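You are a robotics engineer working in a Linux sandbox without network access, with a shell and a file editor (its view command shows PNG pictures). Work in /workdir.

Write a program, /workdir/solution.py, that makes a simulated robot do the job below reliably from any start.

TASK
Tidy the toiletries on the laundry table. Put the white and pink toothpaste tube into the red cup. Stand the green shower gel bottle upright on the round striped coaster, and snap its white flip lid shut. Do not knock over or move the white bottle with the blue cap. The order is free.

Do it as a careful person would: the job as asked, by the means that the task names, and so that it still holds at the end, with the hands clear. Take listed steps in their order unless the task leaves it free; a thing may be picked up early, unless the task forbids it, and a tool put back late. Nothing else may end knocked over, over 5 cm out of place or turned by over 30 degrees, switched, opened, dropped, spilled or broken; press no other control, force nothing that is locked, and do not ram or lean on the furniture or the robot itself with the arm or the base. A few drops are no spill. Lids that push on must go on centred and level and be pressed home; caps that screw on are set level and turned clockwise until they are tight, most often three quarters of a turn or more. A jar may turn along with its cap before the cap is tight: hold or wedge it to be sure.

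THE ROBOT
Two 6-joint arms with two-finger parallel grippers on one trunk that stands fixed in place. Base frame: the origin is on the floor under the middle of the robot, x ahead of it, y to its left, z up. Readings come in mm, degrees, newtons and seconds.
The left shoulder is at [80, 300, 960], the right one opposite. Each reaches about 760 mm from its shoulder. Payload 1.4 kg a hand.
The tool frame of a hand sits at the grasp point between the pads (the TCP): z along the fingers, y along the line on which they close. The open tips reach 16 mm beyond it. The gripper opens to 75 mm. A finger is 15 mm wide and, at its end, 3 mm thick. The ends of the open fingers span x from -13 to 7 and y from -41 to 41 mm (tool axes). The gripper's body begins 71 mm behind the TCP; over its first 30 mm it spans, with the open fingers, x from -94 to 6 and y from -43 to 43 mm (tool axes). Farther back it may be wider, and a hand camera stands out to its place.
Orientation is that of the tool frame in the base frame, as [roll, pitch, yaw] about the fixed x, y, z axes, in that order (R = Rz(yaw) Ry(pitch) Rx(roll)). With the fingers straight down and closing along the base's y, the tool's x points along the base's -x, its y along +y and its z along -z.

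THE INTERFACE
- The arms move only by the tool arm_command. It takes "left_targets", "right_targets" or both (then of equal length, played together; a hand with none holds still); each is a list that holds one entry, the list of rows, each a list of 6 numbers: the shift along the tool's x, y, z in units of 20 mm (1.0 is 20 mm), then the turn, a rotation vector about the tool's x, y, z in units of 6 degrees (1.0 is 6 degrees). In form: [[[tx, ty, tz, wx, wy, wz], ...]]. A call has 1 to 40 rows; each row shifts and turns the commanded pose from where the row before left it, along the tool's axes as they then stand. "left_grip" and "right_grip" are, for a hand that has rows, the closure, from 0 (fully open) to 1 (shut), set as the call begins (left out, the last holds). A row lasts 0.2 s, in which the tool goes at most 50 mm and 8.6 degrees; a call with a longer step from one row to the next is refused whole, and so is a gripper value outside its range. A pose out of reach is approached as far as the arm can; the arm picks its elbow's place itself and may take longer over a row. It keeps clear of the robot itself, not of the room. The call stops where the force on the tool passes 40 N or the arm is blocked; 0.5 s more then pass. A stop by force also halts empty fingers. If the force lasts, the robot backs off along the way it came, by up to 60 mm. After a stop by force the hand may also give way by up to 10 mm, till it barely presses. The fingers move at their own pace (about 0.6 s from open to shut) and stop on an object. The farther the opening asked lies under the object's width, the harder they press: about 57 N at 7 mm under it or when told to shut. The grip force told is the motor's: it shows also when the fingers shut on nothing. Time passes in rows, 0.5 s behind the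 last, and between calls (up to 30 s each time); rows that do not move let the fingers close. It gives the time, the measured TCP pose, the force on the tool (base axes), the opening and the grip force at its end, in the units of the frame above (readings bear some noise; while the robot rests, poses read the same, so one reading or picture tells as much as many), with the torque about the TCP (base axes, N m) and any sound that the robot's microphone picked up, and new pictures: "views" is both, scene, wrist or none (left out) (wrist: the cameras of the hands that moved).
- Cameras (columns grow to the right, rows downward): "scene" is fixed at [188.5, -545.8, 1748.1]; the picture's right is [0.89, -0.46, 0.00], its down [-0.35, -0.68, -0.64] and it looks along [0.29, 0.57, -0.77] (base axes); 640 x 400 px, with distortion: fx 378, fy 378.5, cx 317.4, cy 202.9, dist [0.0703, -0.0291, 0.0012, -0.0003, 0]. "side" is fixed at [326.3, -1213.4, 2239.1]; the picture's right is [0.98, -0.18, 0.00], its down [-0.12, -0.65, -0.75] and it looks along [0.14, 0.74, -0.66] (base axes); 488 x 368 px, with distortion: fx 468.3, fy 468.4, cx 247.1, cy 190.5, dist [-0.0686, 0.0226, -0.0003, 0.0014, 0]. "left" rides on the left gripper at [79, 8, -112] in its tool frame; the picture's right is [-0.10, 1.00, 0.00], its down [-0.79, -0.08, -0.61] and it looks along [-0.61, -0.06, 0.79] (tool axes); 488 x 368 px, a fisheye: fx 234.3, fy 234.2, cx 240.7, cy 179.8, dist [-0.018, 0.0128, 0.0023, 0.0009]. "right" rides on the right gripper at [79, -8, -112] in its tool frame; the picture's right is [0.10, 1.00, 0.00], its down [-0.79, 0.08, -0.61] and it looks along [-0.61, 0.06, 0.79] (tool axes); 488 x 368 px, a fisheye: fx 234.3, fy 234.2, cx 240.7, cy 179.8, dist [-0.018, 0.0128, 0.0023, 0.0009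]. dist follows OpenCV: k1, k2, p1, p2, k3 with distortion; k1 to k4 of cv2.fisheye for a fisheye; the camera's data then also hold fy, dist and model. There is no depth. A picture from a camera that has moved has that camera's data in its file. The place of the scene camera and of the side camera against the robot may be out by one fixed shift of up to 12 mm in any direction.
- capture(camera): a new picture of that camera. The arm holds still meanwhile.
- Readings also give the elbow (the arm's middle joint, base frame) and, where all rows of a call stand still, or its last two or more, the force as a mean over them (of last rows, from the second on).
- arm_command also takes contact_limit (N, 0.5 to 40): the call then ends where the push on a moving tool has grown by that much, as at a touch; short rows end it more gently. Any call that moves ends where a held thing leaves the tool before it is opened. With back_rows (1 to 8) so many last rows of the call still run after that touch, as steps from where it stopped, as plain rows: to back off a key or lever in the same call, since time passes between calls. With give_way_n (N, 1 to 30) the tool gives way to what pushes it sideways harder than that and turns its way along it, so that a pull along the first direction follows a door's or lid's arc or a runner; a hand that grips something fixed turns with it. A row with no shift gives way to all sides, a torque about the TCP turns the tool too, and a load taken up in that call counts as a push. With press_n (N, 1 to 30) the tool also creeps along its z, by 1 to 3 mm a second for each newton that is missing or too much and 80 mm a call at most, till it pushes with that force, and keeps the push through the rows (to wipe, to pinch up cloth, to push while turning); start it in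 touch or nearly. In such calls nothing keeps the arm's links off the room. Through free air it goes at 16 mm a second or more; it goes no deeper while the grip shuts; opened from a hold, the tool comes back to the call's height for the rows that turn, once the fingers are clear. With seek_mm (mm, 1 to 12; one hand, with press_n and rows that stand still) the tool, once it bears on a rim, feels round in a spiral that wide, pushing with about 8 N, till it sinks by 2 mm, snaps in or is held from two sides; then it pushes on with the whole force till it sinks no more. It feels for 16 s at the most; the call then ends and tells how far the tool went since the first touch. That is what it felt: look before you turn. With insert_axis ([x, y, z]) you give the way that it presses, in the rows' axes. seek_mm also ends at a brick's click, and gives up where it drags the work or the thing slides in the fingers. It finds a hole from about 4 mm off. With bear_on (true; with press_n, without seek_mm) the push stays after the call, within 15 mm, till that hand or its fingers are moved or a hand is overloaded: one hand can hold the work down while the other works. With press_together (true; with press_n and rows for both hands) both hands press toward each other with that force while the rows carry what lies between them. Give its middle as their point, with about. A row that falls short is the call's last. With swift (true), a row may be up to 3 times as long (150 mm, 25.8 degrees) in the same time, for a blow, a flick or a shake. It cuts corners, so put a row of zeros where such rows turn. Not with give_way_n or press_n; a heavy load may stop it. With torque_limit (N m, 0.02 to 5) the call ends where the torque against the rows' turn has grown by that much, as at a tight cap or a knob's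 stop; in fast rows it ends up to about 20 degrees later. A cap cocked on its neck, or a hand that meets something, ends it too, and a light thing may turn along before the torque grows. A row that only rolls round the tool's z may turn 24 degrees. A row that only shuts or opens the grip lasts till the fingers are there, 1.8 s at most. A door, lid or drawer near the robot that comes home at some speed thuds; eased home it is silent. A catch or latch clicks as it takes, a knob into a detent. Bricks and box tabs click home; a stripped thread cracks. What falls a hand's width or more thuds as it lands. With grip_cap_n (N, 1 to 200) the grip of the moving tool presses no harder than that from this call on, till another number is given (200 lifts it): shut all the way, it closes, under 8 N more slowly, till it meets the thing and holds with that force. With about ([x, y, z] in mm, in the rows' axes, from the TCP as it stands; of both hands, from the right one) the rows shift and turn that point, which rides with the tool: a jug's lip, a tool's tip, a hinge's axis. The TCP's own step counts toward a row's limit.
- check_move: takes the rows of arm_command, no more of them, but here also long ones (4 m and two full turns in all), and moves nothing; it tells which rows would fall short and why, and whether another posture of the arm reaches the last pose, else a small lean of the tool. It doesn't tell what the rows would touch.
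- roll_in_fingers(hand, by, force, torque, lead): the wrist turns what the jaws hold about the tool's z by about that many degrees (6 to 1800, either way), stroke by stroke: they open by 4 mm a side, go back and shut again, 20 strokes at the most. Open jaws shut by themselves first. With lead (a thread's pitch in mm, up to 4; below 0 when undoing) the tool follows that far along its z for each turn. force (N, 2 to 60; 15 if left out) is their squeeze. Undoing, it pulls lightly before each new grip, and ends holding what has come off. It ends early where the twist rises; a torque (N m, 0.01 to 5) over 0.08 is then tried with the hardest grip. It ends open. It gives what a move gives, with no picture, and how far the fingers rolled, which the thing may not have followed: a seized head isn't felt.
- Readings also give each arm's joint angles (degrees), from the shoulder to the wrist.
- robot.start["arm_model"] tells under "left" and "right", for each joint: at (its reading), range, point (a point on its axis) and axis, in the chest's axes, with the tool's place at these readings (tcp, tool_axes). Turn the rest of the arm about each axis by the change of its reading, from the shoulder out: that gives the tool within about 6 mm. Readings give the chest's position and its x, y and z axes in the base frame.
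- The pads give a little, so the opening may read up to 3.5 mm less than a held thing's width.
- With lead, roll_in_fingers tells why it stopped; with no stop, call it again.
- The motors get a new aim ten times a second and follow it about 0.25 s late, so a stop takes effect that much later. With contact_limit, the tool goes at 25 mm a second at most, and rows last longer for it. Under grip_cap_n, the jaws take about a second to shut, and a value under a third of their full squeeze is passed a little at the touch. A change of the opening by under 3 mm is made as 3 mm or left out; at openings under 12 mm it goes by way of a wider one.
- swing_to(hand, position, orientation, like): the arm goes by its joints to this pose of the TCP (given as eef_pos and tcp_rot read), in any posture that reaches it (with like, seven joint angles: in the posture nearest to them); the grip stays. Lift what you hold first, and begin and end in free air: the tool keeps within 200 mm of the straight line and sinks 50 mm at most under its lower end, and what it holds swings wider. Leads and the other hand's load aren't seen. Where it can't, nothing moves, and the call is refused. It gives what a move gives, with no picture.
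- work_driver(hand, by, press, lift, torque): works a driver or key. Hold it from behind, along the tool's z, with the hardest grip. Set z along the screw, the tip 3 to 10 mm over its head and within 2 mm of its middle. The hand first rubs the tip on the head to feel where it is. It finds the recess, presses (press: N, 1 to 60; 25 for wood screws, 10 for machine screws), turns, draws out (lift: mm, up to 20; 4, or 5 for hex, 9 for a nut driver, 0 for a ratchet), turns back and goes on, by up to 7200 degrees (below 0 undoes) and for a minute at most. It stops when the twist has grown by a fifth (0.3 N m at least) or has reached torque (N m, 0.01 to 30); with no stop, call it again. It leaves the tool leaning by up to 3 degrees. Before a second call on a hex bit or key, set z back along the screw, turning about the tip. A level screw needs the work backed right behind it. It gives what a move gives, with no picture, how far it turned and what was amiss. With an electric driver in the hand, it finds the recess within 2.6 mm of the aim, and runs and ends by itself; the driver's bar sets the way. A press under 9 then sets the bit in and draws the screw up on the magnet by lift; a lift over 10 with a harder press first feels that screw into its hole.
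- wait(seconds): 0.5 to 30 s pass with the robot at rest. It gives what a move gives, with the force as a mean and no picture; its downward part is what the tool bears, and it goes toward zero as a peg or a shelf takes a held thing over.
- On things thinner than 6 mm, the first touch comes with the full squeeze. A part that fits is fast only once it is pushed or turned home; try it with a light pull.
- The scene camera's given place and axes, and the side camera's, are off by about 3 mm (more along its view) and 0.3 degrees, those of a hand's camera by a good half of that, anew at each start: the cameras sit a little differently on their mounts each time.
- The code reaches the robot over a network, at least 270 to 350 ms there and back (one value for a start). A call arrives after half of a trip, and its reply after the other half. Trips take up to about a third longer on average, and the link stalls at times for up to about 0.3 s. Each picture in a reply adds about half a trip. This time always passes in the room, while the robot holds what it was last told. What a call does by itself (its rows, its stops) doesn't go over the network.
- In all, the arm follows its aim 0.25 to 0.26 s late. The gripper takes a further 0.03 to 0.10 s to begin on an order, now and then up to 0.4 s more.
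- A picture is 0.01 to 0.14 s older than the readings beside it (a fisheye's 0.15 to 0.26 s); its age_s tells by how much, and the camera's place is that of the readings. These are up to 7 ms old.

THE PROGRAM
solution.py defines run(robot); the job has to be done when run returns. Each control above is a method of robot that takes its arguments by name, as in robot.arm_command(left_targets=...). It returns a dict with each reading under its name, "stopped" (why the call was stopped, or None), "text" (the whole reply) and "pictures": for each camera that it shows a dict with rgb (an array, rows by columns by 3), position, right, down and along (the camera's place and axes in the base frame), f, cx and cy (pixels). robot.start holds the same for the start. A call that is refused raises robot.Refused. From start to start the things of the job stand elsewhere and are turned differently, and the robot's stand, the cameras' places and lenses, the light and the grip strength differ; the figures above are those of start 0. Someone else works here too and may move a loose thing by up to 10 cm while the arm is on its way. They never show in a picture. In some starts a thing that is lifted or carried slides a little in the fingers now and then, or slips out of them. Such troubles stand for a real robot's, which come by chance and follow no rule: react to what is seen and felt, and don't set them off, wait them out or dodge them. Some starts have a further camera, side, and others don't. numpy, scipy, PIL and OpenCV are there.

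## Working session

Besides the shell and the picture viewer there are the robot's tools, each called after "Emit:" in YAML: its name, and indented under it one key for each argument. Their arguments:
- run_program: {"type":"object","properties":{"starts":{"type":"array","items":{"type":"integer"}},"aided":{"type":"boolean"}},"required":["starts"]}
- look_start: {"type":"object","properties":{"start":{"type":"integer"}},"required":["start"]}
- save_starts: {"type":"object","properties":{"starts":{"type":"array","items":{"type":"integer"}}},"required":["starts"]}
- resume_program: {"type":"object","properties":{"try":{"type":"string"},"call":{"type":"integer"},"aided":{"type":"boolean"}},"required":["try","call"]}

Start 0 reads:
t: 0.0
left_eef_pos: [307.1, 299.6, 885.1]
left_tcp_rot: [-179.6, 0.5, 179.9]
left_wrist_force: [-0.3, -0.1, 0.4]
left_wrist_torque: [-0.02, -0.03, -0.01]
left_opening: 75.1
left_grasp_force: 0.1
left_joint angles: [-0.2, 7.8, 0.0, 118.3, 53.4, 89.6, -0.2]
left_elbow: [116.0, 300.0, 1221.9]
right_eef_pos: [305.9, -299.8, 884.2]
right_tcp_rot: [-179.6, 0.1, -179.4]
right_wrist_force: [-0.8, 0.5, -0.3]
right_wrist_torque: [-0.01, 0.02, -0.01]
right_opening: 75.1
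right_grasp_force: 0.0
right_joint angles: [0.3, 8.0, 0.0, 118.3, 53.6, 90.4, -0.3]
right_elbow: [116.8, -300.2, 1220.9]
chest position: [0.3, 0.0, 959.9]
chest axes: [[1.0, 0.0, 0.0], [0.0, 1.0, 0.0], [0.0, 0.0, 1.0]]
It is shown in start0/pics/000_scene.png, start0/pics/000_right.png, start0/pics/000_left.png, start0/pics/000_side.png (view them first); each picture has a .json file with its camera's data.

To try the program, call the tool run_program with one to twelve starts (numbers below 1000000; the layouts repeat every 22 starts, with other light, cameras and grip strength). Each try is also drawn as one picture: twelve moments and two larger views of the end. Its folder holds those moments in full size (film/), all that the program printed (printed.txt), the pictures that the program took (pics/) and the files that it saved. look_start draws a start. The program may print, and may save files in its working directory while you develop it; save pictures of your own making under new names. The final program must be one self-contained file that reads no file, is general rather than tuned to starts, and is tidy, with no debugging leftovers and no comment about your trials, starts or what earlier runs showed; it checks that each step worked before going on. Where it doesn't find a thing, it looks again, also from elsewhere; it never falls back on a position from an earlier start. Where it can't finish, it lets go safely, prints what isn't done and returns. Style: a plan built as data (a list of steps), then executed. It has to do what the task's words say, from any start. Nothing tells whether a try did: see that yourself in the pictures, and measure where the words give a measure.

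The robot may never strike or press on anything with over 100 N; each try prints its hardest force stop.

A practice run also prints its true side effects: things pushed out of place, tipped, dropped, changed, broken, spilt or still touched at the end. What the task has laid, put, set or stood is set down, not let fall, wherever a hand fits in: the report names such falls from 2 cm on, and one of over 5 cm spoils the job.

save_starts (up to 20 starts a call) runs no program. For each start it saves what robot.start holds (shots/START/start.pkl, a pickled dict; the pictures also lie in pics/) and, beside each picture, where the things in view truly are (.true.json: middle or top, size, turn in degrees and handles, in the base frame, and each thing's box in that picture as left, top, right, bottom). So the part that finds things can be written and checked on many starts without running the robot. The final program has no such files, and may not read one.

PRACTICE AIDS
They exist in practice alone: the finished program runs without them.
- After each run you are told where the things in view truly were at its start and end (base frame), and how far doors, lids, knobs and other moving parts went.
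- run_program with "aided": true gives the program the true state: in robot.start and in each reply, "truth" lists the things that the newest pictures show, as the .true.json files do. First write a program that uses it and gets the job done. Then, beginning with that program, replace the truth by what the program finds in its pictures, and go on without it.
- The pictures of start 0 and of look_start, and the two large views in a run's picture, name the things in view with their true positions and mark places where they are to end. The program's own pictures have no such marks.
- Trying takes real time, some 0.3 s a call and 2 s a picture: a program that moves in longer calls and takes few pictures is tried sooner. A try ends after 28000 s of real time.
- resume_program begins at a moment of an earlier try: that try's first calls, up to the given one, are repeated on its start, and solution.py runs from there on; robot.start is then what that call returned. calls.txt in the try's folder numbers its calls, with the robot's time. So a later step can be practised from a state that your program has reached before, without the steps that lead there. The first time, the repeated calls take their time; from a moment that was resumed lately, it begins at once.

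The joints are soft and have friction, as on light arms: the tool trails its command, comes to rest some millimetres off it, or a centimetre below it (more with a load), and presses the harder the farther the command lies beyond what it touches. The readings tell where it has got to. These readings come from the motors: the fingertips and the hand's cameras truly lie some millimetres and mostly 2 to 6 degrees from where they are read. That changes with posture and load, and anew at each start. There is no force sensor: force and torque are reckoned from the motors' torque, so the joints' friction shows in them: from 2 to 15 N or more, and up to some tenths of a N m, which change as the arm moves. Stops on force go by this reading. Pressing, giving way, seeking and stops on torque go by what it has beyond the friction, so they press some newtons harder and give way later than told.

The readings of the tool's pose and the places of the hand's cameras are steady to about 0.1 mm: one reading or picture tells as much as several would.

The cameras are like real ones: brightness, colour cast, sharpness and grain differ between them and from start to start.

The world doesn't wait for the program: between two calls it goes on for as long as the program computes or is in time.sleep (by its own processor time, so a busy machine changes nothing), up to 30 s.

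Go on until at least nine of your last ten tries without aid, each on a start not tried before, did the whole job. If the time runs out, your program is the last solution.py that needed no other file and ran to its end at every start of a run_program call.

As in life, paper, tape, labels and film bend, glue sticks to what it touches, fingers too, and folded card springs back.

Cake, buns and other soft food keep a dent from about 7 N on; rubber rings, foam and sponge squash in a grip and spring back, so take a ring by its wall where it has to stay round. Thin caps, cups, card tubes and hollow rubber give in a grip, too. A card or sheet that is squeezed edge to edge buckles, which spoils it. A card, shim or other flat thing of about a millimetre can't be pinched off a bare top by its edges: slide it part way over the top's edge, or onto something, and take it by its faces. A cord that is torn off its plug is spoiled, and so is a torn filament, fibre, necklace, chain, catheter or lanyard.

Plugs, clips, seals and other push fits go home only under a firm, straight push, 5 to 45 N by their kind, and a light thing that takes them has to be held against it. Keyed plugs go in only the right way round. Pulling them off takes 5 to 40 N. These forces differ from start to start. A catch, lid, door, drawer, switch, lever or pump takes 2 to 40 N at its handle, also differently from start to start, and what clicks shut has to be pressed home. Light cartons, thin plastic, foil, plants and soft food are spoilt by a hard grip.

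```bash
cd /workdir; ls -laR . | head -60; nproc; free -g; python3 -c "import numpy, scipy, cv2, PIL; print(numpy.__version__, scipy.__version__, cv2.__version__, PIL.__version__)"; python3 --version; for f in start0/pics/*.json; do echo $f; cat $f; echo; done
```

```text
.:
total 16
drwxr-xr-x  4 agent agent 4096 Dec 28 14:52 .
drwxr-xr-x 22 root  root  4096 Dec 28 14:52 ..
drwxr-xr-x  2 agent agent 4096 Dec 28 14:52 pics
drwxr-xr-x  3 agent agent 4096 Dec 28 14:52 start0

./pics:
total 8
drwxr-xr-x 2 agent agent 4096 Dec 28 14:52 .
drwxr-xr-x 4 agent agent 4096 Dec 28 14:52 ..

./start0:
total 12
drwxr-xr-x 3 agent agent 4096 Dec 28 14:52 .
drwxr-xr-x 4 agent agent 4096 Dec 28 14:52 ..
drwxr-xr-x 2 agent agent 4096 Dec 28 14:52 pics

./start0/pics:
total 1132
drwxr-xr-x 2 agent agent   4096 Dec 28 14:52 .
drwxr-xr-x 3 agent agent   4096 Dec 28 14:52 ..
-rw-r--r-- 1 agent agent    272 Jan  1  1970 000_left.json
-rw-r--r-- 1 agent agent 215232 Jan  1  1970 000_left.png
-rw-r--r-- 1 agent agent    271 Jan  1  1970 000_right.json
-rw-r--r-- 1 agent agent 253781 Jan  1  1970 000_right.png
-rw-r--r-- 1 agent agent    275 Jan  1  1970 000_scene.json
-rw-r--r-- 1 agent agent 406260 Jan  1  1970 000_scene.png
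-rw-r--r-- 1 agent agent    277 Jan  1  1970 000_side.json
-rw-r--r-- 1 agent agent 250567 Jan  1  1970 000_side.png
2
               total        used        free      shared  buff/cache   available
Mem:               3           0           3           0           0           3
Swap:              0           0           0
2.3.5 1.16.1 4.12.0 12.3.0
Python 3.13.15
start0/pics/000_left.json
{"position": [227.5, 308.2, 996.3], "right": [0.0983, 0.9951, -0.0063], "down": [0.7822, -0.0733, 0.6188], "along": [0.6152, -0.0658, -0.7855], "f": 234.3, "cx": 240.7, "cy": 179.8, "fy": 234.2, "dist": [-0.018, 0.0128, 0.0023, 0.0009], "model": "fisheye", "age_s": 0.219}
start0/pics/000_right.json
{"position": [227.6, -308.7, 996.6], "right": [-0.1082, 0.9941, -0.0057], "down": [0.7854, 0.089, 0.6124], "along": [0.6093, 0.0618, -0.7905], "f": 234.3, "cx": 240.7, "cy": 179.8, "fy": 234.2, "dist": [-0.018, 0.0128, 0.0023, 0.0009], "model": "fisheye", "age_s": 0.188}
start0/pics/000_scene.json
{"position": [188.5, -545.8, 1748.1], "right": [0.8886, -0.4587, 0.0], "down": [-0.3521, -0.6821, -0.6409], "along": [0.294, 0.5695, -0.7676], "f": 378.0, "cx": 317.4, "cy": 202.9, "fy": 378.5, "dist": [0.0703, -0.0291, 0.0012, -0.0003, 0], "model": "radial", "age_s": 0.072}
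start0/pics/000_side.json
{"position": [326.3, -1213.4, 2239.1], "right": [0.9833, -0.1822, 0.0], "down": [-0.1203, -0.6491, -0.7511], "along": [0.1368, 0.7385, -0.6602], "f": 468.3, "cx": 247.1, "cy": 190.5, "fy": 468.4, "dist": [-0.0686, 0.0226, -0.0003, 0.0014, 0], "model": "radial", "age_s": 0.089}
```

View /workdir/start0/pics/000_scene.png

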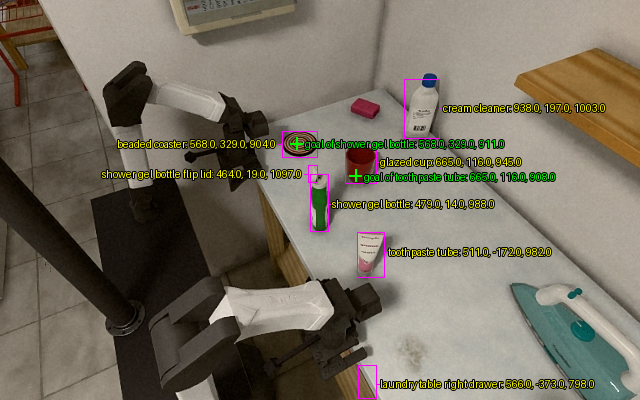

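View /workdir/start0/pics/000_right.png

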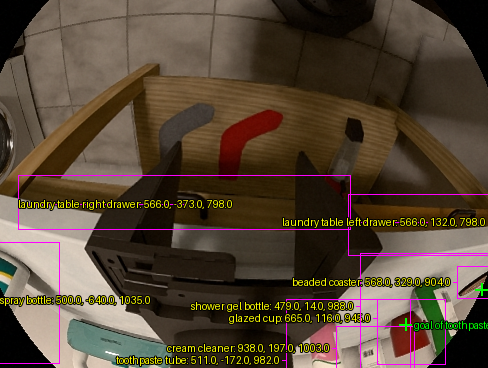

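View /workdir/start0/pics/000_left.png

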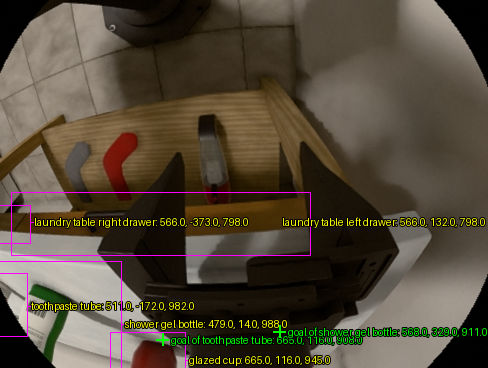

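View /workdir/start0/pics/000_side.png

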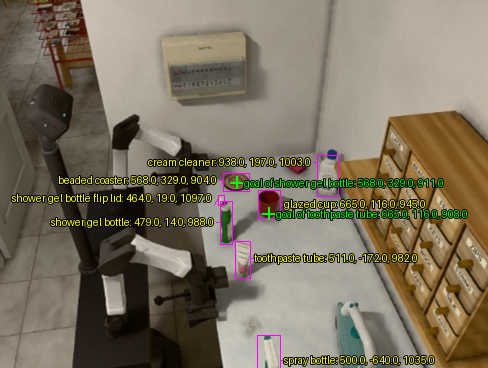

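Emit:
save_starts:
  starts: [0,1,2,3,4,5,6,7,8,9,10,11,12,13,14,15,16,17,18,19]

```text
shots/0: start.pkl, pics/000_scene.true.json, pics/000_right.true.json, pics/000_left.true.json, pics/000_side.true.json
shots/1: start.pkl, pics/000_scene.true.json, pics/000_right.true.json, pics/000_left.true.json, pics/000_side.true.json
shots/2: start.pkl, pics/000_scene.true.json, pics/000_right.true.json, pics/000_left.true.json, pics/000_side.true.json
shots/3: start.pkl, pics/000_scene.true.json, pics/000_right.true.json, pics/000_left.true.json, pics/000_side.true.json
shots/4: start.pkl, pics/000_scene.true.json, pics/000_right.true.json, pics/000_left.true.json, pics/000_side.true.json
shots/5: start.pkl, pics/000_scene.true.json, pics/000_right.true.json, pics/000_left.true.json, pics/000_side.true.json
shots/6: start.pkl, pics/000_scene.true.json, pics/000_right.true.json, pics/000_left.true.json, pics/000_side.true.json
shots/7: start.pkl, pics/000_scene.true.json, pics/000_right.true.json, pics/000_left.true.json, pics/000_side.true.json
shots/8: start.pkl, pics/000_scene.true.json, pics/000_right.true.json, pics/000_left.true.json, pics/000_side.true.json
shots/9: start.pkl, pics/000_scene.true.json, pics/000_right.true.json, pics/000_left.true.json, pics/000_side.true.json
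shots/10: start.pkl, pics/000_scene.true.json, pics/000_right.true.json, pics/000_left.true.json, pics/000_side.true.json
shots/11: start.pkl, pics/000_scene.true.json, pics/000_right.true.json, pics/000_left.true.json, pics/000_side.true.json
shots/12: start.pkl, pics/000_scene.true.json, pics/000_right.true.json, pics/000_left.true.json, pics/000_side.true.json
shots/13: start.pkl, pics/000_scene.true.json, pics/000_right.true.json, pics/000_left.true.json, pics/000_side.true.json
shots/14: start.pkl, pics/000_scene.true.json, pics/000_right.true.json, pics/000_left.true.json, pics/000_side.true.json
shots/15: start.pkl, pics/000_scene.true.json, pics/000_right.true.json, pics/000_left.true.json, pics/000_side.true.json
shots/16: start.pkl, pics/000_scene.true.json, pics/000_right.true.json, pics/000_left.true.json, pics/000_side.true.json
shots/17: start.pkl, pics/000_scene.true.json, pics/000_right.true.json, pics/000_left.true.json, pics/000_side.true.json
shots/18: start.pkl, pics/000_scene.true.json, pics/000_right.true.json, pics/000_left.true.json, pics/000_side.true.json
shots/19: start.pkl, pics/000_scene.true.json, pics/000_right.true.json, pics/000_left.true.json, pics/000_side.true.json
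```

Emit:
save_starts:
  starts: [20,21,22,23,24,25,26,27,28,29,30,31,32,33,34,35,36,37,38,39]

```text
shots/20: start.pkl, pics/000_scene.true.json, pics/000_right.true.json, pics/000_left.true.json, pics/000_side.true.json
shots/21: start.pkl, pics/000_scene.true.json, pics/000_right.true.json, pics/000_left.true.json, pics/000_side.true.json
shots/22: start.pkl, pics/000_scene.true.json, pics/000_right.true.json, pics/000_left.true.json, pics/000_side.true.json
shots/23: start.pkl, pics/000_scene.true.json, pics/000_right.true.json, pics/000_left.true.json, pics/000_side.true.json
shots/24: start.pkl, pics/000_scene.true.json, pics/000_right.true.json, pics/000_left.true.json, pics/000_side.true.json
shots/25: start.pkl, pics/000_scene.true.json, pics/000_right.true.json, pics/000_left.true.json, pics/000_side.true.json
shots/26: start.pkl, pics/000_scene.true.json, pics/000_right.true.json, pics/000_left.true.json, pics/000_side.true.json
shots/27: start.pkl, pics/000_scene.true.json, pics/000_right.true.json, pics/000_left.true.json, pics/000_side.true.json
shots/28: start.pkl, pics/000_scene.true.json, pics/000_right.true.json, pics/000_left.true.json, pics/000_side.true.json
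shots/29: start.pkl, pics/000_scene.true.json, pics/000_right.true.json, pics/000_left.true.json, pics/000_side.true.json
shots/30: start.pkl, pics/000_scene.true.json, pics/000_right.true.json, pics/000_left.true.json, pics/000_side.true.json
shots/31: start.pkl, pics/000_scene.true.json, pics/000_right.true.json, pics/000_left.true.json, pics/000_side.true.json
shots/32: start.pkl, pics/000_scene.true.json, pics/000_right.true.json, pics/000_left.true.json, pics/000_side.true.json
shots/33: start.pkl, pics/000_scene.true.json, pics/000_right.true.json, pics/000_left.true.json, pics/000_side.true.json
shots/34: start.pkl, pics/000_scene.true.json, pics/000_right.true.json, pics/000_left.true.json, pics/000_side.true.json
shots/35: start.pkl, pics/000_scene.true.json, pics/000_right.true.json, pics/000_left.true.json, pics/000_side.true.json
shots/36: start.pkl, pics/000_scene.true.json, pics/000_right.true.json, pics/000_left.true.json, pics/000_side.true.json
shots/37: start.pkl, pics/000_scene.true.json, pics/000_right.true.json, pics/000_left.true.json, pics/000_side.true.json
shots/38: start.pkl, pics/000_scene.true.json, pics/000_right.true.json, pics/000_left.true.json, pics/000_side.true.json
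shots/39: start.pkl, pics/000_scene.true.json, pics/000_right.true.json, pics/000_left.true.json, pics/000_side.true.json
```

```bash
cd /workdir; ls shots/0 shots/0/pics; cat shots/0/pics/000_scene.true.json; echo; python3 -c "
import pickle
d=pickle.load(open('shots/0/start.pkl','rb'))
for k,v in d.items():
    if k=='pictures':
        for c,p in v.items(): print(c,{a:(b.shape if a=='rgb' else b) for a,b in p.items()})
    else: print(k,':',v)
"
```

```text
shots/0:
pics
start.pkl

shots/0/pics:
000_left.json
000_left.png
000_left.true.json
000_right.json
000_right.png
000_right.true.json
000_scene.json
000_scene.png
000_scene.true.json
000_side.json
000_side.png
000_side.true.json
{"time_s": 0.0, "things": [{"name": "toothpaste tube", "centre": [511.0, -172.0, 982.0], "size": [56.0, 36.0, 165.0], "yaw": -32.0, "tilt": 0, "foot_top_z": [900.0, 1065.0], "box": [357, 232, 384, 277]}, {"name": "glazed cup", "centre": [665.0, 116.0, 945.0], "size": [87.0, 83.0, 89.0], "yaw": 91.0, "tilt": 0, "foot_top_z": [900.0, 989.0], "box": [345, 145, 376, 183]}, {"name": "shower gel bottle", "centre": [479.0, 14.0, 988.0], "size": [68.0, 42.0, 175.0], "yaw": 72.0, "tilt": 0, "foot_top_z": [900.0, 1075.0], "box": [310, 174, 328, 231]}, {"name": "beaded coaster", "centre": [568.0, 329.0, 904.0], "size": [116.0, 116.0, 8.0], "yaw": 100.0, "tilt": 0, "foot_top_z": [900.0, 908.0], "box": [282, 131, 317, 157]}, {"name": "shower gel bottle flip lid", "centre": [464.0, 19.0, 1097.0], "handles": [[474.0, 16.0, 1115.0]], "moves": "turns", "axis": [-0.31, -0.95, 0.0], "pivot": [460.0, 20.0, 1077.0], "now": 70.0, "shut_open": [0.0, 150.0], "box": [308, 165, 317, 182]}, {"name": "cream cleaner", "centre": [938.0, 197.0, 1003.0], "size": [80.0, 46.0, 205.0], "yaw": 153.0, "tilt": 0, "foot_top_z":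 [900.0, 1105.0], "box": [404, 79, 439, 138]}, {"name": "laundry table right drawer", "centre": [566.0, -373.0, 798.0], "handles": [[405.0, -372.0, 812.0]], "moves": "slides", "axis": [-1.0, 0.0, 0.0], "now": 0.0, "shut_open": [0.0, 270.0], "box": [358, 365, 376, 398]}, {"name": "laundry table left drawer", "centre": [566.0, 132.0, 798.0], "handles": [[405.0, 132.0, 812.0]], "moves": "slides", "axis": [-1.0, 0.0, 0.0], "now": 0.0, "shut_open": [0.0, 270.0]}, {"name": "spray bottle", "centre": [500.0, -640.0, 1035.0], "size": [111.0, 58.0, 270.0], "yaw": -90.0, "tilt": 0, "foot_top_z": [900.0, 1170.0]}]}
stopped : None
text : t: 0.0
left_eef_pos: [307.1, 299.6, 885.1]
left_tcp_rot: [-179.6, 0.5, 179.9]
left_wrist_force: [-0.3, -0.1, 0.4]
left_wrist_torque: [-0.02, -0.03, -0.01]
left_opening: 75.1
left_grasp_force: 0.1
left_joint angles: [-0.2, 7.8, 0.0, 118.3, 53.4, 89.6, -0.2]
left_elbow: [116.0, 300.0, 1221.9]
right_eef_pos: [305.9, -299.8, 884.2]
right_tcp_rot: [-179.6, 0.1, -179.4]
right_wrist_force: [-0.8, 0.5, -0.3]
right_wrist_torque: [-0.01, 0.02, -0.01]
right_opening: 75.1
right_grasp_force: 0.0
right_joint angles: [0.3, 8.0, 0.0, 118.3, 53.6, 90.4, -0.3]
right_elbow: [116.8, -300.2, 1220.9]
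chest position: [0.3, 0.0, 959.9]
chest axes: [[1.0, 0.0, 0.0], [0.0, 1.0, 0.0], [0.0, 0.0, 1.0]]
t : 0.0
left_eef_pos : [307.1, 299.6, 885.1]
left_tcp_rot : [-179.6, 0.5, 179.9]
left_wrist_force : [-0.3, -0.1, 0.4]
left_wrist_torque : [-0.02, -0.03, -0.01]
left_opening : 75.1
left_grasp_force : 0.1
left_joint angles : [-0.2, 7.8, 0.0, 118.3, 53.4, 89.6, -0.2]
left_elbow : [116.0, 300.0, 1221.9]
right_eef_pos : [305.9, -299.8, 884.2]
right_tcp_rot : [-179.6, 0.1, -179.4]
right_wrist_force : [-0.8, 0.5, -0.3]
right_wrist_torque : [-0.01, 0.02, -0.01]
right_opening : 75.1
right_grasp_force : 0.0
right_joint angles : [0.3, 8.0, 0.0, 118.3, 53.6, 90.4, -0.3]
right_elbow : [116.8, -300.2, 1220.9]
chest position : [0.3, 0.0, 959.9]
chest axes : [[1.0, 0.0, 0.0], [0.0, 1.0, 0.0], [0.0, 0.0, 1.0]]
scene {'position': array([ 188.5, -545.8, 1748.1]), 'right': array([ 0.8886, -0.4587,  0.    ]), 'down': array([-0.3521, -0.6821, -0.6409]), 'along': array([ 0.294 ,  0.5695, -0.7676]), 'f': 378.0, 'cx': 317.4, 'cy': 202.9, 'fy': 378.5, 'dist': array([ 0.0703, -0.0291,  0.0012, -0.0003,  0.    ]), 'model': 'radial', 'age_s': 0.072, 'rgb': (400, 640, 3)}
right {'position': array([ 227.6, -308.7,  996.6]), 'right': array([-0.1082,  0.9941, -0.0057]), 'down': array([0.7854, 0.089 , 0.6124]), 'along': array([ 0.6093,  0.0618, -0.7905]), 'f': 234.3, 'cx': 240.7, 'cy': 179.8, 'fy': 234.2, 'dist': array([-0.018 ,  0.0128,  0.0023,  0.0009]), 'model': 'fisheye', 'age_s': 0.188, 'rgb': (368, 488, 3)}
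left {'position': array([227.5, 308.2, 996.3]), 'right': array([ 0.0983,  0.9951, -0.0063]), 'down': array([ 0.7822, -0.0733,  0.6188]), 'along': array([ 0.6152, -0.0658, -0.7855]), 'f': 234.3, 'cx': 240.7, 'cy': 179.8, 'fy': 234.2, 'dist': array([-0.018 ,  0.0128,  0.0023,  0.0009]), 'model': 'fisheye', 'age_s': 0.219, 'rgb': (368, 488, 3)}
side {'position': array([  326.3, -1213.4,  2239.1]), 'right': array([ 0.9833, -0.1822,  0.    ]), 'down': array([-0.1203, -0.6491, -0.7511]), 'along': array([ 0.1368,  0.7385, -0.6602]), 'f': 468.3, 'cx': 247.1, 'cy': 190.5, 'fy': 468.4, 'dist': array([-0.0686,  0.0226, -0.0003,  0.0014,  0.    ]), 'model': 'radial', 'age_s': 0.089, 'rgb': (368, 488, 3)}
arm_model : {'left': {'at': [-0.16, 7.84, 0.0, 118.26, 53.43, 89.57, -0.23], 'range': [[-148.0, 173.0], [-88.0, 118.0], [0.0, 0.0], [2.0, 175.0], [-88.0, 88.0], [2.0, 178.0], [-118.0, 118.0]], 'point': [[60.0, 300.0, -40.9], [80.0, 300.0, 0.0], [80.0, 300.0, 0.0], [116.0, 300.1, 261.5], [349.3, 300.8, 165.7], [389.4, 300.9, 92.0], [350.2, 300.6, 56.4]], 'axis': [[0.0, 0.0, -1.0], [-0.0028, 1.0, 0.0], [0.0, 0.0, 0.0], [-0.0028, 1.0, 0.0], [-0.0028, 1.0, 0.0], [1.0, 0.0028, 0.0081], [-0.0081, 0.0075, 0.9999]], 'slides': [False, False, False, False, False, False, False], 'tcp': [307.3, 299.6, -75.0], 'tool_axes': [[-1.0, 0.0012, -0.0082], [0.0013, 1.0, -0.0075], [0.0081, -0.0075, -0.9999]]}, 'right': {'at': [0.33, 7.96, 0.0, 118.33, 53.62, 90.36, -0.27], 'range': [[-148.0, 173.0], [-88.0, 118.0], [0.0, 0.0], [2.0, 175.0], [-88.0, 88.0], [2.0, 178.0], [-118.0, 118.0]], 'point': [[60.0, -300.0, -40.9], [80.0, -299.9, 0.0], [80.0, -299.9, 0.0], [116.6, -299.7, 261.5], [349.5, -298.3, 164.8], [389.2, -298.1, 90.9], [349.7, -298.6, 55.5]], 'axis': [[0.0, 0.0, 1.0], [-0.0057, 1.0, 0.0], [0.0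, 0.0, 0.0], [-0.0057, 1.0, 0.0], [-0.0057, 1.0, 0.0], [-1.0, -0.0057, -0.0015], [0.0015, -0.0063, -1.0]], 'slides': [False, False, False, False, False, False, False], 'tcp': [305.9, -299.9, -75.6], 'tool_axes': [[-0.9999, -0.0105, -0.0015], [-0.0105, 0.9999, -0.0063], [0.0015, -0.0063, -1.0]]}}
```

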